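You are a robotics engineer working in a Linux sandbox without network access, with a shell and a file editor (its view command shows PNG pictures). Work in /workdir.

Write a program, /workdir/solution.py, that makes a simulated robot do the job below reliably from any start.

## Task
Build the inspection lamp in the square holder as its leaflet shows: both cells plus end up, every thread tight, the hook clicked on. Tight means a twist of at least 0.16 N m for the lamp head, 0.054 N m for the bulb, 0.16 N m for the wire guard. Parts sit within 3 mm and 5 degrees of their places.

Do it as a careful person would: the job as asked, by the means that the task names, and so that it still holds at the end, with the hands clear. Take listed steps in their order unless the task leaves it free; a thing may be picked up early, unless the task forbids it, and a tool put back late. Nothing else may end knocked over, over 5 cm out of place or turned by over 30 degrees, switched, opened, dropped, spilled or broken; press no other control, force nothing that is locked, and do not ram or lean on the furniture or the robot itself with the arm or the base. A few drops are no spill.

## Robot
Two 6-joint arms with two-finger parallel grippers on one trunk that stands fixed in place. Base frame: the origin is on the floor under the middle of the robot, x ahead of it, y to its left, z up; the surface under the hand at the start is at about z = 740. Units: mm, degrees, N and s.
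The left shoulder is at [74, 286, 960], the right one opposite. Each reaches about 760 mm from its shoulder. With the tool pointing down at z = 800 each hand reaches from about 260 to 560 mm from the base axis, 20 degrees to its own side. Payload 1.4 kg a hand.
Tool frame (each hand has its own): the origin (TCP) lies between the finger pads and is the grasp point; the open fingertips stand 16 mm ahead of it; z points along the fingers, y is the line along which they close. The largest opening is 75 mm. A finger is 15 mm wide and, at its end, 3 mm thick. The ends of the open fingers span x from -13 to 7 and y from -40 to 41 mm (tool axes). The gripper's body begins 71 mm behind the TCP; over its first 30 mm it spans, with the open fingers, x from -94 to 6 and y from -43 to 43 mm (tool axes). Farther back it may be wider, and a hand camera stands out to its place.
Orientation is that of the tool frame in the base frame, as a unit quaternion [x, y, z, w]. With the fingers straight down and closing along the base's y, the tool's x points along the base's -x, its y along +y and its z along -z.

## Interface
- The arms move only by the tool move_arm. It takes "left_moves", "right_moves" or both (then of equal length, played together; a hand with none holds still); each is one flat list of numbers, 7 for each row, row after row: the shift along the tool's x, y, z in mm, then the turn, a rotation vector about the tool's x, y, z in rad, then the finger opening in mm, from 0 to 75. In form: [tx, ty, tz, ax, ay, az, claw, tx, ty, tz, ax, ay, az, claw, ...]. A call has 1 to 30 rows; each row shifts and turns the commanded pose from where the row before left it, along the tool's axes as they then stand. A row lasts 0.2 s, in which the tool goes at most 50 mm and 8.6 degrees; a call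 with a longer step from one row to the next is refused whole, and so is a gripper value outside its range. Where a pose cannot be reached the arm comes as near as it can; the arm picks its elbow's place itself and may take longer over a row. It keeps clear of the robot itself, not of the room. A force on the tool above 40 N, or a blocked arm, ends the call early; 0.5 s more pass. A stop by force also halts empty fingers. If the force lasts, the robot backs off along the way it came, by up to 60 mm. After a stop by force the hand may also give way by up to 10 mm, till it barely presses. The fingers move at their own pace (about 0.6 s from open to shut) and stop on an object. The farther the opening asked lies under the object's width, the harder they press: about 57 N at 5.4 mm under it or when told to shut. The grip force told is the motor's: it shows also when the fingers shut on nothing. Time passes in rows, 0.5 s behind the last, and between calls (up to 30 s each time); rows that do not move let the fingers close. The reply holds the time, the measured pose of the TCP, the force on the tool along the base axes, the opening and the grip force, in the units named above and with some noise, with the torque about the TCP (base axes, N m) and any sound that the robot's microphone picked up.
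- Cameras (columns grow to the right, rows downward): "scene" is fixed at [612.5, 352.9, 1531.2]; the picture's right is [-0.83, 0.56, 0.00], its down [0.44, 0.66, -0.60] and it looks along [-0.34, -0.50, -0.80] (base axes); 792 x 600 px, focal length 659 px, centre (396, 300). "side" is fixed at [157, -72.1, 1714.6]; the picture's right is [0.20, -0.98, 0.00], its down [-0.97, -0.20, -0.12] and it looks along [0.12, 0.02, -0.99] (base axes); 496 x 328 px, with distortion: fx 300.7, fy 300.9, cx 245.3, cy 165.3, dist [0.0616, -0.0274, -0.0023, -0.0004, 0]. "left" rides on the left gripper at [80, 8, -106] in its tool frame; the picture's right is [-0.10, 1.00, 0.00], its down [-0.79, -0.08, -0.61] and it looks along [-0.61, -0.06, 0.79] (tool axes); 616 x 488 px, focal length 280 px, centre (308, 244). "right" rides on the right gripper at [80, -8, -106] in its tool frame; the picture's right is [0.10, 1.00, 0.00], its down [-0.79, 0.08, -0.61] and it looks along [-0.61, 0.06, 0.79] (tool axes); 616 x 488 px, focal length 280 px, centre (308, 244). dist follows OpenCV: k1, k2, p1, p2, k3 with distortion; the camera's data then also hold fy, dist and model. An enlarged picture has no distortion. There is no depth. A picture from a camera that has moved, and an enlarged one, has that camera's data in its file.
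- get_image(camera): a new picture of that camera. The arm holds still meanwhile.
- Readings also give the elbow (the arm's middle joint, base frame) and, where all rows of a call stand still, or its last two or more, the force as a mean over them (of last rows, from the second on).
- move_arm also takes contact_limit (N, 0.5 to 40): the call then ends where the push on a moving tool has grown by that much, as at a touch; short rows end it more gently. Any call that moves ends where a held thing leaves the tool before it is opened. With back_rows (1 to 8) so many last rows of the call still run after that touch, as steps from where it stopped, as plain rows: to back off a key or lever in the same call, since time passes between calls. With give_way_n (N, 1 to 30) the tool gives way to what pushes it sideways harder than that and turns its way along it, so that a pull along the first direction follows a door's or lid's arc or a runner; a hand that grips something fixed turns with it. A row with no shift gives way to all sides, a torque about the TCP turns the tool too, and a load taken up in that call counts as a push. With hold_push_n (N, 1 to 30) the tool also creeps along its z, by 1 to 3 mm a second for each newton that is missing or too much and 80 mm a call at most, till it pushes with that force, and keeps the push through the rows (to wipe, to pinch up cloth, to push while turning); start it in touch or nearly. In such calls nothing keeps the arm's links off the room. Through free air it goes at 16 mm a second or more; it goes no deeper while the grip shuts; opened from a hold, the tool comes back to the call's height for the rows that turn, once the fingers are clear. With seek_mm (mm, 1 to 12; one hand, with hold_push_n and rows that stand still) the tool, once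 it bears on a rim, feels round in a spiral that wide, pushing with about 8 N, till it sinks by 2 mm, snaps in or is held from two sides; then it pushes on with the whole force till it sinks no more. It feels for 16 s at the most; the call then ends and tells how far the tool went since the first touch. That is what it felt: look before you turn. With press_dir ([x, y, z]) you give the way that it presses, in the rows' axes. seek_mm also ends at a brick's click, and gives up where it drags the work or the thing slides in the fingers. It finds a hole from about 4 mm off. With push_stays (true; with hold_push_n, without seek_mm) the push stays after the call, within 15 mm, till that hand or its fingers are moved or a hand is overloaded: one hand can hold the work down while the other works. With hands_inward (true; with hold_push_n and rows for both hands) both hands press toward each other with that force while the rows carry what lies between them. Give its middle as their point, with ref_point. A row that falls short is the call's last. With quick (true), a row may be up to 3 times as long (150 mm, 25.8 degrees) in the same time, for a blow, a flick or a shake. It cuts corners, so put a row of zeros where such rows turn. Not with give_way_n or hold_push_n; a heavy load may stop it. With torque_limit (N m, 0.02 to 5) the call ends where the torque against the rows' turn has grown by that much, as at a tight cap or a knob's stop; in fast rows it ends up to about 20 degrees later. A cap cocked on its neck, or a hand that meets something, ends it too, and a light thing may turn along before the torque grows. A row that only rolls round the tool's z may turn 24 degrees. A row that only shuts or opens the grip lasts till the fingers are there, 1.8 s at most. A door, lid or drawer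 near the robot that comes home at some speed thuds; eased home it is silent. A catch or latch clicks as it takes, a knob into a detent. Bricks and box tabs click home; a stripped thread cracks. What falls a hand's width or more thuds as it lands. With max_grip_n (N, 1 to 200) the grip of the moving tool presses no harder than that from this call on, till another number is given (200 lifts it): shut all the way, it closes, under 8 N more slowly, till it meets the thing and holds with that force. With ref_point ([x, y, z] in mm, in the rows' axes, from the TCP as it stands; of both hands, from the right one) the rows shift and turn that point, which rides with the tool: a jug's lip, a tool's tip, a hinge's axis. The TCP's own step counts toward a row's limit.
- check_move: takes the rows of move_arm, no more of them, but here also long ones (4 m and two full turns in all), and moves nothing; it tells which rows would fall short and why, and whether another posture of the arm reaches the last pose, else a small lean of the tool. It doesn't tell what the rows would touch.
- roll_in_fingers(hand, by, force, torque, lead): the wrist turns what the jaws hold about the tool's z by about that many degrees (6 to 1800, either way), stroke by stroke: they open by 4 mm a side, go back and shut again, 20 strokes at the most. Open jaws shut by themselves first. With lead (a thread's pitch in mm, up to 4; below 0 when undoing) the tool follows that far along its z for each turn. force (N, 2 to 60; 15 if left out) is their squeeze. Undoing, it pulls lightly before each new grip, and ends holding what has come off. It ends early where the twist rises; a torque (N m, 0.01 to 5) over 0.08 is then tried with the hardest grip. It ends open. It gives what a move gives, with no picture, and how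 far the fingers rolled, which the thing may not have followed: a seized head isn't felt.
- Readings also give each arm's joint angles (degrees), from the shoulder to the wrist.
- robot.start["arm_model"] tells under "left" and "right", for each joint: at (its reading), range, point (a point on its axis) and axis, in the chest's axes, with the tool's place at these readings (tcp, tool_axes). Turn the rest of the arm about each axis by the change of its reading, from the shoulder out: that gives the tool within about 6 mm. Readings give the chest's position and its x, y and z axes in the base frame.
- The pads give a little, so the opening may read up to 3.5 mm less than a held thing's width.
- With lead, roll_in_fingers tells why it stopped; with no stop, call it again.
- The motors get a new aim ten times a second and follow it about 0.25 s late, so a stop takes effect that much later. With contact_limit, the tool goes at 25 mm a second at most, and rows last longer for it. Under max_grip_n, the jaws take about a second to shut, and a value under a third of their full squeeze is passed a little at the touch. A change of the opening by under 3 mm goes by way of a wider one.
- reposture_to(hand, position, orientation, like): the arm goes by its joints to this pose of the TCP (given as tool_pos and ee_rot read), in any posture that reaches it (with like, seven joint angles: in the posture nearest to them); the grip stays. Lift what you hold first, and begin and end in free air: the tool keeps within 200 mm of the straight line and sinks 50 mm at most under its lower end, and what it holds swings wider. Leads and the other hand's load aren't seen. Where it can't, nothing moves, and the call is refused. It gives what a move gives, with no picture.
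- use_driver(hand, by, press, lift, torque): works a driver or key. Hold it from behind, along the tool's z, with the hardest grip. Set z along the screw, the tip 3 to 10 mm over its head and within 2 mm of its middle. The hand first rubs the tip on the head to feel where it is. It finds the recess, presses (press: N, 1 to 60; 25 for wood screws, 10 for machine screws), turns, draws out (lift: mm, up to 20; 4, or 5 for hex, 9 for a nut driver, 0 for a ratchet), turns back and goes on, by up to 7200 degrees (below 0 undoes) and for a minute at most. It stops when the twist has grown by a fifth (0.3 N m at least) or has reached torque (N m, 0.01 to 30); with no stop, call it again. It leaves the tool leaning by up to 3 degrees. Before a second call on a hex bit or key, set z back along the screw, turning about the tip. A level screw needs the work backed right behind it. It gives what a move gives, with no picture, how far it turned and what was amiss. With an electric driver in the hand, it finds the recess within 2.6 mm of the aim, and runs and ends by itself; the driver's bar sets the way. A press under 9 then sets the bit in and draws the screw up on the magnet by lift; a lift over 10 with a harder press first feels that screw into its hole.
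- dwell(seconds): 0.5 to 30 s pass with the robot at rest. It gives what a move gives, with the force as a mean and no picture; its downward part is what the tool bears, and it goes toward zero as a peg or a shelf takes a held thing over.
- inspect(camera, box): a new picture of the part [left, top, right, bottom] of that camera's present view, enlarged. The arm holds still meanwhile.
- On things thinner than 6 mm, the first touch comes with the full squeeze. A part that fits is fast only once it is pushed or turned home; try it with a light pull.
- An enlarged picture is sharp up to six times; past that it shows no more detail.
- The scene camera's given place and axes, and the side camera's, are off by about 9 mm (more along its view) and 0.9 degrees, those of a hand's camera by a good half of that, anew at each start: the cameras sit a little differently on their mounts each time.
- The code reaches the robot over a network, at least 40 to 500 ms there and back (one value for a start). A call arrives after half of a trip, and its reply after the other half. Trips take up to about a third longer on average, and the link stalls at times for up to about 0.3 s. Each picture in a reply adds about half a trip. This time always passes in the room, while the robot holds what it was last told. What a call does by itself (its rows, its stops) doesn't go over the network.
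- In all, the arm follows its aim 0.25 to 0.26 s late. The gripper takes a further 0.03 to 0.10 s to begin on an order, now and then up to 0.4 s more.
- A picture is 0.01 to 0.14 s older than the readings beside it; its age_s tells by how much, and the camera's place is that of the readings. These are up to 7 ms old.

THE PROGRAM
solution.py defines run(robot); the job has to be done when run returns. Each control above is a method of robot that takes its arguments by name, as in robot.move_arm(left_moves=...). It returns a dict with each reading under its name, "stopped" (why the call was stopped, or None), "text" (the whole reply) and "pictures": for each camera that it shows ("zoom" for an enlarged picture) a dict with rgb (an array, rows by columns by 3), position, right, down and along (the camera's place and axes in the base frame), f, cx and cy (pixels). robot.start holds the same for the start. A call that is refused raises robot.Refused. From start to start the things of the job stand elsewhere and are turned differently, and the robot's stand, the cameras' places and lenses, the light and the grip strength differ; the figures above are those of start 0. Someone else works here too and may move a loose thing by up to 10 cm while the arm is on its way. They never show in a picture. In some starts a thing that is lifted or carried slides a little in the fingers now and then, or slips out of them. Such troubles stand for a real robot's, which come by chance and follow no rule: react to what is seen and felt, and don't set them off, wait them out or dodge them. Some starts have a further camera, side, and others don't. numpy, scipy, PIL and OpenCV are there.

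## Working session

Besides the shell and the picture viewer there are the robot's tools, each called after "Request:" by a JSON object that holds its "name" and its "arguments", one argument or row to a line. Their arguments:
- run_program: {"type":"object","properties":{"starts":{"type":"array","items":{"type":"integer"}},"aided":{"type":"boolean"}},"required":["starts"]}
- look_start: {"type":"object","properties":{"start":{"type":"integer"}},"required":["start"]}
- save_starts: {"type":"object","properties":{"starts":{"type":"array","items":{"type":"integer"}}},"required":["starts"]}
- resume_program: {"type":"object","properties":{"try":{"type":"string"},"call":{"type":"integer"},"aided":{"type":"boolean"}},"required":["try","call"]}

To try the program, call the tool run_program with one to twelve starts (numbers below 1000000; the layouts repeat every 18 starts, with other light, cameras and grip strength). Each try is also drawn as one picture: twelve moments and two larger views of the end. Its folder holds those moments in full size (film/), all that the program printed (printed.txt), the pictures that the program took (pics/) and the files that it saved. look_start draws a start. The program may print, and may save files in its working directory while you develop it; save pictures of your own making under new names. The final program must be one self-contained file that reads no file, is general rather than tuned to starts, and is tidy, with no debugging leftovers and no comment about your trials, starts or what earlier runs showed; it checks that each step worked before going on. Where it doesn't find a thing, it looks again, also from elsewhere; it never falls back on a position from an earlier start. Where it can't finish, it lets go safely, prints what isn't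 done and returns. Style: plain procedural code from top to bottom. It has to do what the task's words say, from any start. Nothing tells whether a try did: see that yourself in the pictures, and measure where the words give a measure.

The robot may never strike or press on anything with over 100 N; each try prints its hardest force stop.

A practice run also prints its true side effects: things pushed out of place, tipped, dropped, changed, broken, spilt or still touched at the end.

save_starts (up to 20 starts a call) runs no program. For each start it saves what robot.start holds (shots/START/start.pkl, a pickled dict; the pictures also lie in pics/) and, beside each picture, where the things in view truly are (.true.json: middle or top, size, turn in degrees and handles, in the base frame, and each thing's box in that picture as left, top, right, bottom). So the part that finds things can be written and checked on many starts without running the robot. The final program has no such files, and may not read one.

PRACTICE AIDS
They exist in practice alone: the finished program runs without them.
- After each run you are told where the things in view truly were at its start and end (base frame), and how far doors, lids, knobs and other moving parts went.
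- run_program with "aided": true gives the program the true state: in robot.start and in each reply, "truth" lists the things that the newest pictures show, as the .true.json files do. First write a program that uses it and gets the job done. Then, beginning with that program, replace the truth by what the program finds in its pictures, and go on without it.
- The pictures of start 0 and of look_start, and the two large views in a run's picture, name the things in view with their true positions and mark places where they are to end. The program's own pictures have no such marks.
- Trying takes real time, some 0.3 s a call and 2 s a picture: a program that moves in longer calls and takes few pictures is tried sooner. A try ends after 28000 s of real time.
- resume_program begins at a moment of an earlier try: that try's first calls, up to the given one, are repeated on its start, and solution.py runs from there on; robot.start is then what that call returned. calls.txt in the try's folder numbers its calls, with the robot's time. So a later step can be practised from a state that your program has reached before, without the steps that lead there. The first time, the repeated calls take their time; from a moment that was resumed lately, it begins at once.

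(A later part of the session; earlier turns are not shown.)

```bash
cd /workdir; ls; ls src dev; wc -l src/*.py; cat src/a_geo.py src/b_kin.py src/c_shapes.py src/d_filter.py
```

```text
dev
pics
runs
shots
solution.py
src
start0
dev:
base0.py
cal_004_start1.pkl
cal_004_start10.pkl
cal_004_start16.pkl
cand_18.pkl
cand_26.pkl
core.py
dbg.py
det_18.pkl
det_26.pkl
e1.py
e2.py
e3.py
e4.py
e5.py
e6.py
e7.py
e8.py
ims.pkl
kin.py
kk.py
lib.py
log.txt
m.py
mk.sh
mont.py
o1.txt
o2.txt
o3.txt
obs.pkl
p1.py
par.json
plot.py
pp.py
q2.py
q3.py
q4.py
q5.py
q6.py
q7.py
q8.py
q9.py
shapes0.py
shapes1.py
src_before_final
t1.py
t10.py
t11.py
t12.py
t13.py
t14.py
t15.py
t16.py
t17.py
t18.py
t19.py
t2.py
t20.py
t21.py
t22.py
t23.py
t24.py
t25.py
t3.py
t4.py
t5.py
t6.py
tab.py
vis.py

src:
a_geo.py
b_kin.py
c_shapes.py
d_filter.py
e_vision.py
f_search.py
g_plan.py
h_move.py
i_find.py
j_steps.py
   89 src/a_geo.py
   49 src/b_kin.py
  146 src/c_shapes.py
  145 src/d_filter.py
  183 src/e_vision.py
   86 src/f_search.py
  175 src/g_plan.py
  112 src/h_move.py
   62 src/i_find.py
  350 src/j_steps.py
 1397 total
"""Builds the inspection lamp in its square holder.

The hands lean outward to reach the lamp, so the threads are turned by strokes of the whole arm.
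One Kalman filter holds the errors of the arms and cameras and the poses of the parts; it is fed
by fitting the parts' outlines to enlarged pictures. Units are mm, rad and N.
"""
import re

import cv2
import numpy as np
from scipy.sparse.csgraph import dijkstra
from scipy.spatial import ConvexHull
from scipy.spatial.transform import Rotation

DEG = np.pi / 180
HANDS = ('left', 'right')
TABLE = 740.0
UP = np.array([0.0, 0.0, 1.0])


class Trouble(Exception):
    """A step that did not work."""


# ---------------------------------------------------------------- frames

def unit(v):
    return v / np.linalg.norm(v, axis=-1, keepdims=True)


def frame(place=(0, 0, 0), axes=np.eye(3)):
    T = np.eye(4)
    T[:3, :3], T[:3, 3] = axes, place
    return T


def spin(angle):
    return Rotation.from_rotvec(UP * angle).as_matrix()


def carry(T, points):
    return np.asarray(points, float) @ T[:3, :3].T + T[:3, 3]


def inverse(T):
    return np.linalg.inv(T)


def motion(step):
    """The frame that a shift and a rotation vector lead to."""
    return frame(step[:3], Rotation.from_rotvec(step[3:]).as_matrix())


def step_of(T):
    return np.r_[T[:3, 3], Rotation.from_matrix(T[:3, :3]).as_rotvec()]


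def skew(v):
    return np.cross(np.eye(3), v)


def adjoint(T):
    R = T[:3, :3]
    return np.block([[R, skew(T[:3, 3]) @ R], [np.zeros((3, 3)), R]])


def leaning(heading, tilt):
    """Tool axes with the fingers leaning from straight down toward a heading."""
    return Rotation.from_euler('ZY', [heading, -tilt]).as_matrix() @ np.diag([-1.0, 1.0, -1.0])


def heading_of(T):
    return np.arctan2(-T[0, 1], T[1, 1])


def between(A, B, stride=25.0, turn=5 * DEG):
    """Poses on the straight way from A, which is left out, to B."""
    shift, swing = B[:3, 3] - A[:3, 3], step_of(inverse(A) @ B)[3:]
    n = int(max(1, np.ceil(np.linalg.norm(shift) / stride), np.ceil(np.linalg.norm(swing) / turn)))
    part = np.arange(1, n + 1)[:, None] / n
    poses = np.tile(A, (n, 1, 1))
    poses[:, :3, 3] += part * shift
    poses[:, :3, :3] = A[:3, :3] @ Rotation.from_rotvec(part * swing).as_matrix()
    return poses


def raised(T, height):
    return frame(UP * height) @ T


# ---------------------------------------------------------------- arm kinematics

JOINTS = [0, 1, 3, 4, 5, 6]
ARM = {}


def learn_arms(start):
    chest = frame(start['chest position'], np.array(start['chest axes']).T)
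    for hand in HANDS:
        model = start['arm_model'][hand]
        points = carry(chest, np.array(model['point'])[JOINTS])
        axes = unit(np.array(model['axis'])[JOINTS] @ chest[:3, :3].T)
        screws = np.zeros((6, 4, 4))
        screws[:, :3, :3], screws[:, :3, 3] = [skew(a) for a in axes], np.cross(points, axes)
        tool = frame(model['tcp'], Rotation.from_matrix(np.array(model['tool_axes']).T).as_matrix())
        ARM[hand] = dict(points=points, axes=axes, screws=screws, tool=chest @ tool,
                         zero=np.array(model['at'])[JOINTS] * DEG, range=np.array(model['range'])[JOINTS] * DEG)


def chain(hand, q):
    """The tool's pose, and a point on each joint's axis and that axis, for one posture or many."""
    arm = ARM[hand]
    T, points, axes = np.broadcast_to(np.eye(4), q.shape[:-1] + (4, 4)), [], []
    for j, K in enumerate(arm['screws']):
        points.append(T[..., :3, :3] @ arm['points'][j] + T[..., :3, 3])
        axes.append(T[..., :3, :3] @ arm['axes'][j])
        angle = (q[..., j] - arm['zero'][j])[..., None, None]
        T = T @ (np.eye(4) + np.sin(angle) * K + (1 - np.cos(angle)) * (K @ K))
    return T @ arm['tool'], np.stack(points, -2), np.stack(axes, -2)


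def postures(hand, poses):
    """Elbow-up joint angles for these tool poses, and whether each was found."""
    arm = ARM[hand]
    q = np.tile(np.array([0, 25, 95, 40, 90, 0]) * DEG, poses.shape[:-2] + (1,))
    out = poses[..., :3, 3] - arm['points'][0]
    q[..., 0] = np.arctan2(out[..., 1], out[..., 0]) * np.sign(arm['axes'][0][2])
    for _ in range(12):
        T, points, axes = chain(hand, q)
        swing = np.cross(T[..., :3, :3], poses[..., :3, :3], axis=-2).sum(-1) / 2
        miss = np.concatenate([(poses - T)[..., :3, 3] / 200, swing], -1)
        if np.abs(miss).max() < 1e-6:
            break
        J = np.concatenate([np.cross(axes, T[..., None, :3, 3] - points) / 200, axes], -1)
        step = np.linalg.solve(J @ J.swapaxes(-1, -2) + 1e-4 * np.eye(6), J @ miss[..., None])[..., 0]
        q = q + step / np.maximum(1, np.abs(step).max(-1, keepdims=True) / .5)
    return q, np.abs(miss).max(-1) < 1e-3


# ---------------------------------------------------------------- shapes

def turned(section, rings=(), rough=0.04, clear=False):
    """A solid of revolution. Its (radius, height) section runs anticlockwise; rough is its doubt."""
    section, filled = np.array(section, float), np.zeros((1300, 400), np.uint8)
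    if not clear:
        cv2.fillPoly(filled, [np.round(section * 10 + (0, 30)).astype(np.int32)], 1)
    return dict(section=section, rings=rings, rough=rough, filled=cv2.erode(filled, np.ones((5, 5), np.uint8)))


def hull(corners, lines=(), rough=0.15):
    return dict(planes=np.unique(ConvexHull(corners).equations.round(4), axis=0), lines=lines, rough=rough)


def block(x, y, low, high):
    c = np.array([(i, j, k) for i in (-x, x) for j in (-y, y) for k in (low, high)])
    return hull(c, [(c[i], c[i | bit]) for i in range(8) for bit in (1, 2, 4) if not i & bit])


def wire(path, radius, rough=0.3):
    return dict(path=np.array(path, float), radius=radius, rough=rough)


def arc(x, z, across, tall, first, last, n=9):
    return [(x + across * np.cos(a), z + tall * np.sin(a)) for a in np.linspace(first, last, n) * DEG]


def holder_walls():
    section = [(19.6, 4.7), (25.4, 4.7), (25.4, 28.7), (23.5, 28.7), (19.6, 23.0)]
    walls = []
    for k, half in enumerate((25.4, 19.6, 25.4, 19.6)):
        a, b = (np.array([(x, y, z) for x, z in section]) @ spin(90 * DEG * k).T for y in (-half, half))
        walls.append(hull(np.r_[a, b], list(zip(a, b)) + ([] if k % 2 else [a[1:3], b[1:3]])))
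    return walls


def fingers(opening):
    """Both fingers and the gripper's body, in the tool's frame."""
    rim = np.array(FINGER_RIM)
    plate = np.array([(7, 0, 16), (-8.5, 0, 16), (7, 2.5, 16), (-8.5, 2.5, 16), (7, 7.5, -11), (-28, 7.5, -11)])
    root = np.array([(7, 0, -8), (-27, 0, -8), (7, 7, -8), (7, 2, -62), (7, 27, -62), (-80, 2, -62), (-80, 27, -62)])
    solids = [hull([(x, y, z) for x in (-90, 7) for y in (-45, 45) for z in (-60, -92)]),
              hull([(x, y, z) for x in (-72, -16) for y in (-28, 28) for z in (-92, -200)])]
    for side in (-1, 1):
        line, tip, base = ((points + (0, opening / 2, 0)) * (1, side, 1) for points in (rim, plate, root))
        solids += [hull(tip), hull(base), wire(line, 0, 0.1)]
    return solids


FINGER_RIM = [(7, 20.6, -42), (7, 15.6, -30), (7, 7.7, -11.3), (7, 6.3, -4), (7, 4.5, 6), (6.5, 2.84, 16.9),
              (6.5, 0, 15.8), (-3.6, 0, 16), (-9.3, 0, 10.5), (-21.8, .25, -4.5), (-36, 1.4, -20)]

SHAPE = dict(
    holder=[block(31.6, 49.7, 0, 4.7)] + holder_walls(),
    stand=[block(21.9, 28.0, 0, 20.6), wire([(x, y, 20.6) for x, y in arc(0, 0, 7.4, 7.4, 0, 360, 13)], 0)],
    handle=[block(18.85, 18.85, 1.5, 26.8),
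            turned([(13.5, 26.8), (18.4, 26.8), (18.4, 99.2), (13.5, 99.2)], rough=0.3),
            turned([(13.53, 99.2), (16.19, 99.2), (16.19, 108.6), (13.53, 108.6)])],
    cell=[turned([(0, 0), (12, 0), (13.05, 1.05), (13.05, 47.8), (12, 48.85), (0, 48.85)],
                 [(13.05, 34), (10.43, 48.85)])],
    head=[turned([(0, 0), (25.7, 0), (25.7, 21.7), (0, 21.7)], rough=0.4),
          turned([(19.62, 21.7), (22.56, 21.7), (22.56, 28.6), (19.62, 28.6)]),
          turned([(7.11, 21.7), (9.53, 21.7), (9.53, 35.63), (7.11, 35.63)])],
    reflector=[turned([(10.24, 0), (16.16, 0), (16.16, 16), (15.2, 16), (10.24, 1)])],
    bulb=[turned([(0, 0), (3.8, 0), (6.78, 3.4), (6.78, 14.7), (7.8, 17.6), (10.8, 22.4), (12.47, 25.7)]
                 + arc(0, 40.2, 12.47, 10.3, 0, 90))],
    globe=[turned([(0, 0), (19.22, 0)] + arc(0, 53, 19.22, 15, 0, 90, 10), clear=True)],
    guard=[turned([(22.8, 0), (26.8, 0), (26.8, 18), (22.8, 18)], rough=0.3),
           turned([(0, 76.2), (10.84, 76.2), (10.84, 79.7), (3.92, 79.7), (3.92, 85.8), (2.9, 86.8), (0, 86.8)]),
           wire([(x, y, 44.9) for x, y in arc(0, 0, 25.8, 25.8, 0, 360, 13)], 1.24, 0.5)]
    + [wire(np.array([(24.84, 0, 18), (24.84, 0, 59.85), (19, 0, 71.9), (10.9, 0, 76.4)]) @ spin(60 * DEG * k).T, 1.24)
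       for k in range(6)],
    hook=[turned([(0, 0), (11, 0), (11.81, .8), (11.81, 16.6), (11, 17.36), (0, 17.36)]),
          wire([(0, 0, 17.4), (0, 0, 24.6)] + [(x, 0, z) for x, z in arc(0, 40.8, 11.96, 11.96, -50, 190)], 2.06)])

# The radius and height of the upright cylinder that holds each thing.
SIZE = dict(holder=(58, 29), stand=(35, 21), handle=(25, 109), cell=(13, 50), head=(26, 36), reflector=(16, 16),
            bulb=(13, 51), globe=(19, 69), guard=(28, 87), hook=(14, 55))
# The turn after which a thing looks the same again, in degrees; round things are left out.
PERIOD = dict(holder=180, stand=180, handle=90, guard=60, hook=360)


def dotted(a, b, spacing):
    a, b = np.asarray(a, float), np.asarray(b, float)
    n = max(1, round(np.linalg.norm(b - a) / spacing))
    return a + np.outer((np.arange(n) + .5) / n, b - a), np.tile(unit(b - a), (n, 1))


def edges_of(solid, eye, spacing):
    """The lines that a solid shows to an eye, each as points and tangents."""
    if 'lines' in solid:
        return [dotted(a, b, spacing) for a, b in solid['lines']]
    if 'path' in solid:
        sides = (-solid['radius'], solid['radius']) if solid['radius'] else (0,)
        pieces = [(a, b, unit(np.cross(b - a, eye - a))) for a, b in zip(solid['path'], solid['path'][1:])]
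        return [dotted(a + s * out, b + s * out, spacing) for a, b, out in pieces for s in sides]
    section, after = solid['section'], np.roll(solid['section'], -1, 0)
    distance, bearing = np.hypot(eye[0], eye[1]), np.arctan2(eye[1], eye[0])
    normals = unit(after - section)[:, ::-1] * (1, -1)
    lines, circles = [], [(r, z, None) for r, z in solid['rings']]
    for i, ((r, z), (next_r, next_z), (out, up)) in enumerate(zip(section, after, normals)):
        grazing = (r - up / out * (eye[2] - z)) / distance if out > 1e-6 else 1
        for a in (np.arccos(grazing) * np.array([1, -1]) + bearing if abs(grazing) < 1 else ()):
            u = np.array([np.cos(a), np.sin(a)])
            lines.append(dotted([*u * r, z], [*u * next_r, next_z], spacing))
        if r > 1e-6:
            circles.append((r, z, None if normals[i] @ normals[i - 1] < .5 else normals[[i - 1, i]]))
    for r, z, faces in circles:
        n = max(6, int(np.pi * r / spacing))
        for a in (np.arange(2 * n).reshape(2, n) + .5) * np.pi / n - np.pi / 2:
            if faces is not None:
                front = [out * (distance * np.cos(a) - r) + up * (eye[2] - z) > 0 for out, up in faces]
                a = a[front[0] != front[1]]
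            c, s = np.cos(a + bearing), np.sin(a + bearing)
            lines.append((np.c_[r * c, r * s, 0 * c + z], np.c_[-s, c, 0 * c]))
    return lines


def hides(solid, points, eye):
    """Which points a solid hides from the eye."""
    if 'planes' in solid:
        a, b = (p @ solid['planes'][:, :3].T + solid['planes'][:, 3] + .25 for p in (points, eye))
        crossing = a / (a - b + 1e-9)
        return np.where(a > b, crossing, 0).max(1, initial=0) < np.where(a < b, crossing, 1).min(1, initial=1)
    (_, low), (radius, high) = solid['section'].min(0), solid['section'].max(0)
    ray, reach = unit(eye - points), np.hypot(radius, (high - low) / 2)
    nearest = ((UP * (low + high) / 2 - points) * ray).sum(1)
    steps = np.maximum(nearest[:, None] + np.arange(-reach, reach, .7), 0)
    x, y, z = np.moveaxis(points[:, None] + ray[:, None] * steps[..., None], -1, 0)
    row, column = np.clip(z * 10 + 30.5, 0, 1299), np.minimum(np.hypot(x, y) * 10 + .5, 399)
    return solid['filled'][row.astype(int), column.astype(int)].any(1)


def outline(shape, T, spacing, others=()):
    """The edge points that a camera sees of a shape at T: place, tangent, line number and doubt."""
    eye = inverse(T)[:3, 3]
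    lines = [(*line, solid['rough']) for solid in shape for line in edges_of(solid, eye, spacing)]
    dots = np.vstack([np.c_[p, t, np.tile((k, rough), (len(p), 1))] for k, (p, t, rough) in enumerate(lines)])
    for solids, U in [(shape, T), *others]:
        back = inverse(U)
        for solid in solids:
            if 'path' not in solid:
                dots = dots[~hides(solid, carry(back @ T, dots[:, :3]), back[:3, 3])]
    return dots


# ---------------------------------------------------------------- what is where: a Kalman filter

BODY = {}
STATE = {}
SLOP = np.array([.12, .12, .12, .2, .25, .15]) * DEG


def kind_of(name):
    return name.split()[0]


def add_body(name, parent, pose, doubt):
    """Enter a body anew, with its pose in its parent's frame and the doubt along its own axes."""
    slot = STATE['slots'].setdefault(name, len(STATE['cov']) + np.arange(len(doubt)))
    STATE['cov'] = cov = np.pad(STATE['cov'], (0, max(0, slot[-1] + 1 - len(STATE['cov']))))
    cov[slot], cov[:, slot] = 0, 0
    cov[slot, slot] = np.square(doubt)
    BODY[name] = dict(parent=parent, pose=pose, slot=slot)


def doubts(across, up, tilt, yaw):
    return np.array([across, across, up, tilt * DEG, tilt * DEG, yaw * DEG])


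def yaw_doubt(name, doubt):
    return doubt if name in PERIOD else 0


def loosen(name, doubt):
    slot = BODY[name]['slot']
    STATE['cov'][slot, slot] += np.square(doubt)


def slid(name, shift, turn):
    """A held part may have moved in the fingers, above all by turning between their pads."""
    A, slot = adjoint(inverse(BODY[name]['pose'])), BODY[name]['slot']
    doubt = np.array([shift, shift / 3, shift, turn / 6 * DEG, turn * DEG, turn / 6 * DEG])
    STATE['cov'][np.ix_(slot, slot)] += A @ np.diag(doubt ** 2) @ A.T
    loosen(name, doubts(0, 0, 0, yaw_doubt(name, turn / 2)))


def true_joints(hand):
    return ARM[hand]['q'] + BODY[hand]['pose'].reshape(2, 6).sum(0)


def pose_of(name):
    if name is None:
        return np.eye(4)
    if name in HANDS:
        return chain(name, true_joints(name))[0]
    return pose_of(BODY[name]['parent']) @ BODY[name]['pose']


def place_of(name):
    return pose_of(name)[:3, 3]


def sway(name):
    """How a body moves in the room with each number of the filter's state."""
    if name is None:
        return np.zeros((6, len(STATE['cov'])))
    J = sway(BODY[name]['parent'])
    if name in HANDS:
        _, points, axes = chain(name, true_joints(name))
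        J[:, BODY[name]['slot']] += np.tile(np.c_[np.cross(points, axes), axes].T, 2)
    else:
        J[:, BODY[name]['slot']] += adjoint(pose_of(name))
    return J


def relation(base, name):
    """A body's pose in another's frame, its derivative by the state, and its covariance."""
    T = pose_of(name)
    H = adjoint(inverse(T)) @ (sway(name) - sway(base))
    return inverse(pose_of(base)) @ T, H, H @ STATE['cov'] @ H.T


def absorb(base, name, found, weight, pull=np.zeros(6)):
    """Take in a measured pose of a body in another's frame."""
    cov, total = STATE['cov'], np.zeros(len(STATE['cov']))
    for _ in range(3):
        T, H, C = relation(base, name)
        gain = cov @ H.T @ inverse(np.eye(6) + weight @ C)
        change = gain @ (weight @ (step_of(inverse(T) @ found) + H @ total) + pull) - total
        total += change
        for key, body in BODY.items():
            part = change[body['slot']]
            body['pose'] = body['pose'] + part if key in HANDS else body['pose'] @ motion(part)
    cov = cov - gain @ weight @ H @ cov
    STATE['cov'] = (cov + cov.T) / 2


def hand_over(name, parent, doubt):
    """A body now rides on another one."""
    T, H, _ = relation(parent, name)
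    through = np.eye(len(STATE['cov']))
    through[BODY[name]['slot']] = H
    STATE['cov'] = through @ STATE['cov'] @ through.T
    BODY[name].update(parent=parent, pose=T)
    loosen(name, doubt)


def note_readings(reply):
    """Keep the arms' readings. The play of the joints is known the less the farther they went."""
    for hand in HANDS:
        arm = ARM[hand]
        T = frame(reply[hand + '_tool_pos'], Rotation.from_quat(reply[hand + '_ee_rot']).as_matrix())
        q = postures(hand, T)[0]
        went = np.abs(q - arm.get('q', q)) / DEG
        keep, slot = np.exp(-went / 1.5 - went.max() / 15 - .03), BODY[hand]['slot']
        STATE['cov'][slot[6:]] *= keep[:, None]
        STATE['cov'][:, slot[6:]] *= keep
        BODY[hand]['pose'][6:] *= keep
        loosen(hand, np.r_[np.full(6, .03 * DEG * np.sqrt(went.max())), SLOP * np.sqrt(1 - keep ** 2)])
        arm.update(q=q, read=T, opening=reply[hand + '_gripper_width'])
    if re.search('heard:.*(snap|click)', reply['text']):
        STATE['clicked'] = True


def camera_pose(picture):
    axes = np.c_[picture['right'], picture['down'], picture['along']]
    return frame(picture['position'], Rotation.from_matrix(axes).as_matrix())


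def begin(robot):
    start = robot.start
    learn_arms(start)
    BODY.clear()
    STATE.update(robot=robot, cov=np.zeros((0, 0)), slots={}, lens={}, busy=None, failed=[])
    add_body('table', None, frame(UP * TABLE), doubts(0, 2, .05, 0))
    for hand in HANDS:
        add_body(hand, None, np.zeros(12), np.r_[np.full(6, 2 * DEG), SLOP])
        add_body('fingers ' + hand, hand, np.eye(4), doubts(.1, .1, .1, .1))
    note_readings(start)
    for camera in (*HANDS, 'scene'):
        picture = start['pictures'][camera]
        STATE['lens'][camera] = view_of(camera, picture)
        if camera in HANDS:
            ARM[camera].update(aim=ARM[camera]['read'], told=75)
            mount = inverse(ARM[camera]['read']) @ camera_pose(picture)
            add_body('camera ' + camera, camera, mount, doubts(3.2, 7, .35, .35))
        else:
            add_body('camera ' + camera, None, camera_pose(picture), doubts(6, 12, .65, .65))
```

```bash
cd /workdir; cat src/e_vision.py src/f_search.py
```

```text
# ---------------------------------------------------------------- fitting outlines to pictures

def view_of(camera, picture):
    rgb = picture['rgb']
    return dict(camera='camera ' + camera, rgb=rgb, f=picture['f'], size=np.array(rgb.shape[1::-1]), maps={},
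                centre=np.array([picture['cx'], picture['cy']]) - .5,
                tone=cv2.GaussianBlur(np.sqrt(rgb.astype(np.float32) + 8), (0, 0), .7))


def project(view, points):
    return points[..., :2] / np.maximum(points[..., 2:], 5) * view['f'] + view['centre']


def sample(image, uv):
    uv = uv.astype(np.float32)
    return cv2.remap(image, uv[..., 0], uv[..., 1], cv2.INTER_LINEAR, borderMode=cv2.BORDER_REPLICATE)


def in_picture(view, T, dots):
    """Where outline points fall, the normals there, and which of them the picture holds."""
    points = carry(T, dots[:, :3])
    uv = project(view, points)
    tangent = unit(project(view, points + dots[:, 3:6] @ T[:3, :3].T * .1) - uv + 1e-9)
    return uv, tangent[:, ::-1] * (1, -1), ((uv > 3) & (uv < view['size'] - 4)).all(1) & (points[:, 2] > 20)


def leverage(view, T, points, normals):
    """How far points go along these normals in the picture, for each small motion of their body."""
    seen = carry(T, points)
    g = np.c_[normals, -(normals * seen[:, :2]).sum(1) / seen[:, 2]] * view['f'] / seen[:, 2:] @ T[:3, :3]
    return np.c_[g, np.cross(points, g)]


def edge_maps(view, shrink):
    """How much each pixel of the shrunk picture stands out as an edge, in eight directions."""
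    if shrink not in view['maps']:
        tone = cv2.resize(view['tone'], None, fx=1 / shrink, fy=1 / shrink, interpolation=cv2.INTER_AREA)
        gx, gy = (cv2.Sobel(tone, cv2.CV_32F, i, 1 - i) / 4 for i in (1, 0))
        xx, xy, yy = ((a * b).sum(2) for a, b in ((gx, gx), (gx, gy), (gy, gy)))
        maps = []
        for a in np.arange(8) * np.pi / 8:
            c, s = float(np.cos(a)), float(np.sin(a))
            across = np.abs(c * c * xx + 2 * c * s * xy + s * s * yy)
            edge = np.tanh(np.sqrt(across) / 1.5) * (across / (xx + yy + 1e-3)) ** 2
            maps.append(cv2.GaussianBlur(edge, (0, 0), .9) - .7 * cv2.GaussianBlur(edge, (0, 0), 4))
        view['maps'][shrink] = np.array(maps)
    return view['maps'][shrink]


def direction_bins(normals):
    return np.round(np.arctan2(normals[..., 1], normals[..., 0]) * 8 / np.pi).astype(int) % 8


def guesses(view, T, C, dots, shrink, count=3):
    """The likeliest poses within the doubt C, by sliding the outline over the picture."""
    middle = dots[:, :3].mean(0)
    G = leverage(view, T, np.array([middle, middle]), np.eye(2))
    spread = G @ C @ G.T + np.eye(2) * shrink ** 2
    gain = C @ G.T @ inverse(spread)
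    reach = int(min(3.5 * np.sqrt(spread.diagonal().max()) / shrink, 90))
    shifts = np.stack(np.meshgrid(*[np.arange(-reach, reach + 1) * shrink] * 2), -1)
    unlikely = (shifts @ inverse(spread) * shifts).sum(-1)
    maps = np.pad(edge_maps(view, shrink), ((0, 0), (2 * reach,) * 2, (2 * reach,) * 2))
    values, vectors = np.linalg.eigh(C - gain @ G @ C)
    root = vectors * np.sqrt(np.abs(values))
    J = leverage(view, T, dots[:, :3], in_picture(view, T, dots)[1]) @ root / shrink
    tries = int(min(np.prod(1 + 2 * np.linalg.svd(J, compute_uv=False) / np.sqrt(len(J))), 80))
    found = []
    for z in np.r_[np.zeros((1, 6)), np.random.default_rng(0).normal(0, 1.2, (tries, 6))]:
        uv, normals, _ = in_picture(view, T @ motion(root @ z), dots)
        corner = np.round((uv + .5) / shrink - .5).astype(int) + reach
        near = ((corner >= 0) & (corner < np.array(maps.shape[:0:-1]) - 2 * reach)).all(1)
        score = -.004 * (unlikely + z @ z)
        for k, (u, v) in zip(direction_bins(normals[near]), corner[near]):
            score += maps[k, v:v + 2 * reach + 1, u:u + 2 * reach + 1] / len(dots)
        best = np.unravel_index(score.argmax(), score.shape)
        found.append((score[best], root @ z + gain @ shifts[best]))
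    return [T @ motion(step) for _, step in sorted(found, key=lambda f: -f[0])[:count]]


def nearest_edges(view, uv, normals, width):
    """The offset of the best edge across each outline point, and how clear that edge is."""
    reach = int(2 * width + 2)
    offsets = np.arange(-reach - 1, reach + 2)
    across = uv[:, None] + normals[:, None] * offsets[:, None]
    line = sum(sample(view['tone'], across + k * normals[:, None, ::-1] * (1, -1)) for k in (-1.5, 0, 1.5)) / 3
    slope = np.linalg.norm(line[:, 2:] - line[:, :-2], axis=2)
    before, here, after = slope[:, :-2], slope[:, 1:-1], slope[:, 2:]
    merit = ((here >= before) & (here > after)) * np.tanh(here / 1.5) * np.exp(-.5 * (offsets[2:-2] / width) ** 2)
    best = np.arange(len(uv)), merit.argmax(1)
    a, b, c = before[best], here[best], after[best]
    offset = offsets[2:-2][best[1]] + np.clip(.5 * (a - c) / np.minimum(a - 2 * b + c, -1e-6), -.5, .5)
    return offset, np.clip((b - .2) / .5, 0, 1) * (merit[best] > 0)


def refine(view, prior, C, T, dots, widths):
    """Draw an outline onto the edges near it. Gives the pose, the evidence for it and the share that fits."""
    line, per_mm = dots[:, 6].astype(int), view['f'] / np.linalg.norm(carry(T, dots[:, :3].mean(0)))
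    lines = (line == np.unique(line)[:, None]).astype(float)
    bias = np.hypot(dots[:, 7] * per_mm, .2)
    scatter = np.hypot(.5, .5 * bias)
    for width in widths:
        uv, normals, shown = in_picture(view, T, dots)
        offset, clear = nearest_edges(view, uv, normals, width)
        J, off, step = leverage(view, T, dots[:, :3], normals), step_of(inverse(prior) @ T), np.zeros(6)
        for _ in range(3):
            miss = (offset - J @ step) / np.hypot(.5 * width, bias)
            w = clear * shown / (1 + miss ** 2) ** 2 / (scatter ** 2 + (width - 1) ** 2)
            A = np.c_[J, offset]
            sums = lines @ (A * w[:, None])
            both = A.T @ (A * w[:, None]) - sums.T @ (sums / (lines @ w + (lines / bias ** 2).max(1))[:, None])
            weight, pull = both[:6, :6], both[:6, 6]
            step = np.linalg.solve(np.eye(6) + C @ weight, C @ pull - off)
        T = T @ motion(step)
    fits = clear * shown * np.exp(-.5 * ((offset - J @ step) / np.hypot(.8, bias)) ** 2)
    odd = (off + step) @ np.linalg.solve(C + np.diag(doubts(.1, .1, .1, .1) ** 2), off + step)
    return dict(pose=T, weight=weight, pull=pull - weight @ step, odd=odd, shown=shown.mean(),
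                share=fits.sum() / max(shown.sum(), 20))


def fit(view, shape, T, C, others=()):
    """The best fit of a shape that is expected at T in the camera's frame, or None if it is not in view."""
    per_mm = view['f'] / np.linalg.norm(T[:3, 3])
    dots = outline(shape, T, 3 / per_mm, others)
    uv, _, shown = in_picture(view, T, dots)
    if shown.sum() < 20:
        return None
    shrink = int(np.clip(np.ptp(uv[shown], axis=0).mean() / 80, 1, 4))
    dots = dots[shown][::1 + shown.sum() // 250]
    fits = [refine(view, T, C, guess, dots, (1 + shrink, 1 + shrink / 2, 1.5, 1))
            for guess in guesses(view, T, C, dots, shrink)]
    best = max(fits, key=lambda f: f['share'] - .004 * f['odd'])['pose']
    dots = outline(shape, best, 3 / per_mm, others)
    return refine(view, T, C, best, dots, (1.5, 1, 1)) if len(dots) >= 20 else None


def things():
    return [name for name in BODY if kind_of(name) in SHAPE]


def shape_of(name):
    return SHAPE.get(kind_of(name)) or fingers(ARM[BODY[name]['parent']]['opening'])


def in_the_way(camera, name):
    """The shapes that may hide a body from a camera, with their poses in its frame."""
    eye = inverse(pose_of(camera))
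    sight, others = carry(eye, place_of(name) + 30 * UP), []
    for other in [*things(), 'fingers left', 'fingers right']:
        T, reach = eye @ pose_of(other), 220 if kind_of(other) == 'fingers' else 140
        if other != name and np.linalg.norm(np.cross(T[:3, 3], unit(sight))) < reach and T[2, 3] < sight[2] + reach:
            others.append((shape_of(other), T))
    return others


def fit_body(view, name):
    T, _, C = relation(view['camera'], name)
    found = fit(view, shape_of(name), T, C, in_the_way(view['camera'], name))
    return found if found and found['odd'] < 40 else dict(share=0)


def measure(view, name, enough=.4, widely=False):
    """Fit a body in a picture and, if it fits, tell the filter. Gives the share of its outline that fits.

    With widely, a poor fit is tried again on the guess that the body or the arm is farther off than was thought.
    """
    found, carrier = fit_body(view, name), BODY[view['camera']]['parent']
    if widely and found['share'] < .6:
        before = STATE['cov'].copy()
        if BODY[name]['parent'] in HANDS:
            slid(name, 4, 7)
        else:
            loosen(name, doubts(3, 0, 1, yaw_doubt(name, 6)))
            loosen(carrier, np.r_[np.full(6, .5 * DEG), SLOP])
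        wider = fit_body(view, name)
        if wider['share'] > max(.5, found['share'] + .08):
            found = wider
        else:
            STATE['cov'] = before
    if found['share'] >= enough:
        absorb(view['camera'], name, found['pose'], found['weight'], found['pull'])
    return found['share']


# ---------------------------------------------------------------- searching the table

# Colours as the logarithms of red to green, of blue to green and of green, each less the mat's.
PAINT = dict(mat=(0, 0, 0), plain=(.16, .13, 0), black=(.25, .2, -1.5), orange=(1.05, -.8, -.7), red=(1.25, 0, -1),
             blue=(-.25, .65, -.8), wood=(.45, -.2, .2))
# Each thing's colour, and rings (radius, height) just inside its skin on which that colour shows.
LOOKS = dict(holder=('plain', (28, 5), (47, 3)), handle=('orange', (16, 20), (15, 55), (15, 80)),
             head=('black', (22, 5), (22, 20)), stand=('wood', (19, 20)), guard=('plain', (25, 9), (8, 79)),
             cell=('blue', (10, 3), (10, 18)), hook=('red', (9, 3), (9, 14)),
             globe=('plain', (16, 3), (16, 30), (14, 58)), bulb=('plain', (4, 8), (10, 30), (9, 43)),
             reflector=('plain', (14, 4), (14, 13)))
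# The table is searched in square patches: half their side, and their middles.
PATCH, PATCHES = 140, [np.array([x, y, TABLE]) for x in (300, 520) for y in (-230, 0, 230)]


def attitudes(kind):
    """The ways in which a thing may stand at the origin."""
    return [frame(axes=spin(yaw * DEG)) for yaw in range(0, PERIOD.get(kind, 1), 45 if kind == 'hook' else 20)]


def paint_map(view):
    """The number of the nearest paint for each pixel, or 99 at the border and where a known thing is."""
    if 'paints' not in view:
        red, green, blue = np.moveaxis(2 * np.log(view['tone'][1:-1, 1:-1]), -1, 0)
        colour = np.dstack([red - green, blue - green, green])
        mat = (colour[..., 0] < -.08) & (colour[..., 1] < -.1)
        colour -= np.median(colour[mat], 0) if mat.any() else 0
        paints = np.argmin([(colour - paint) ** 2 @ (1, 1, .03) for paint in PAINT.values()], 0)
        view.update(paints=np.pad(paints.astype(np.uint8), 1, constant_values=99), known=set())
    for name in set(things()) - view['known']:
        T = relation(view['camera'], name)[0]
        seen = carry(T, outline(shape_of(name), T, 4)[:, :3])
        if seen[:, 2].min() > 20:
            cv2.fillConvexPoly(view['paints'], cv2.convexHull(project(view, seen).astype(np.int32)), 99)
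        view['known'].add(name)
    return view['paints']


def coloured_spots(view, paints, eye, kind, attitude, middle):
    """The few places in a patch of the table where a thing's colour shows amid the mat's."""
    steps = np.arange(-PATCH, PATCH, 3.0)
    places = middle + np.stack(np.meshgrid(steps, steps, 0), -1).reshape(-1, 3)
    (paint, *rings), seen, shares = LOOKS[kind], carry(eye, places).astype(np.float32), []
    for wanted, more in ((paint, 0), ('mat', 9)):
        probes = [(x, y, z) for r, z in rings for x, y in arc(0, 0, r + more, r + more, 0, 315, 8)]
        uv = project(view, seen[:, None] + (carry(attitude, probes) @ eye[:3, :3].T).astype(np.float32))
        shares.append(sample((paints == list(PAINT).index(wanted)).astype(np.float32), uv).mean(1))
    score = (shares[0] + shares[1]) * (shares[0] > dict(cell=.15, holder=.3).get(kind, .55)) * (shares[1] > .2)
    score = cv2.blur(score.reshape(len(steps), -1), (3, 3))
    peaks = np.flatnonzero((score == cv2.dilate(score, np.ones((7, 7)))) & (score > .2))
    return places[peaks[np.argsort(-score.ravel()[peaks])[:3]]]


def best_nearby(view, eye, kind, pose):
    """Slide an outline a little over the table. Gives the best edge score and the pose for it."""
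    T = eye @ pose
    per_mm = view['f'] / np.linalg.norm(T[:3, 3])
    shrink = int(np.clip(round(per_mm * .9), 1, 4))
    dots = outline(SHAPE[kind], T, 2.5)
    dots = dots[::1 + len(dots) // 120]
    steps = np.arange(-10, 10, shrink / per_mm)
    shifts = np.stack(np.meshgrid(steps, steps, 0), -1).reshape(-1, 3)
    uv = project(view, carry(T, dots[:, :3]) + (shifts @ eye[:3, :3].T)[:, None])
    maps, (u, v) = edge_maps(view, shrink), np.moveaxis(((uv + .5) / shrink).astype(int), -1, 0)
    inside = (u >= 0) & (v >= 0) & (u < maps.shape[2]) & (v < maps.shape[1])
    score = (maps[direction_bins(in_picture(view, T, dots)[1]), v * inside, u * inside] * inside).mean(1)
    return score.max(), frame(shifts[score.argmax()]) @ pose


def search(scans, name):
    """Look for a thing in the pictures of some patches of the table and, if it is there, enter it."""
    kind, eye, tries = kind_of(name), inverse(pose_of(scans[0][0]['camera'])), []
    for view, middle in scans:
        paints = paint_map(view)
        tries += [(*best_nearby(view, eye, kind, frame(place) @ attitude), view) for attitude in attitudes(kind)
                  for place in coloured_spots(view, paints, eye, kind, attitude, middle)]
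    for score, pose, view in sorted(tries, key=lambda t: -t[0])[:3]:
        sight = inverse(eye @ pose)[:3, 3]
        C = np.diag(doubts(1.5, .3, .7, yaw_doubt(name, 12)) ** 2) + np.pad(np.outer(sight, sight) * .015 ** 2, (0, 3))
        found = fit(view, SHAPE[kind], eye @ pose, C) if score > .12 else None
        if found and found['shown'] > .9 and found['share'] > (.55 if kind == 'globe' else .62):
            add_body(name, 'table', inverse(pose_of('table')) @ pose, doubts(40, .1, .1, yaw_doubt(name, 20)))
            absorb(view['camera'], name, found['pose'], found['weight'], found['pull'])
            return
```

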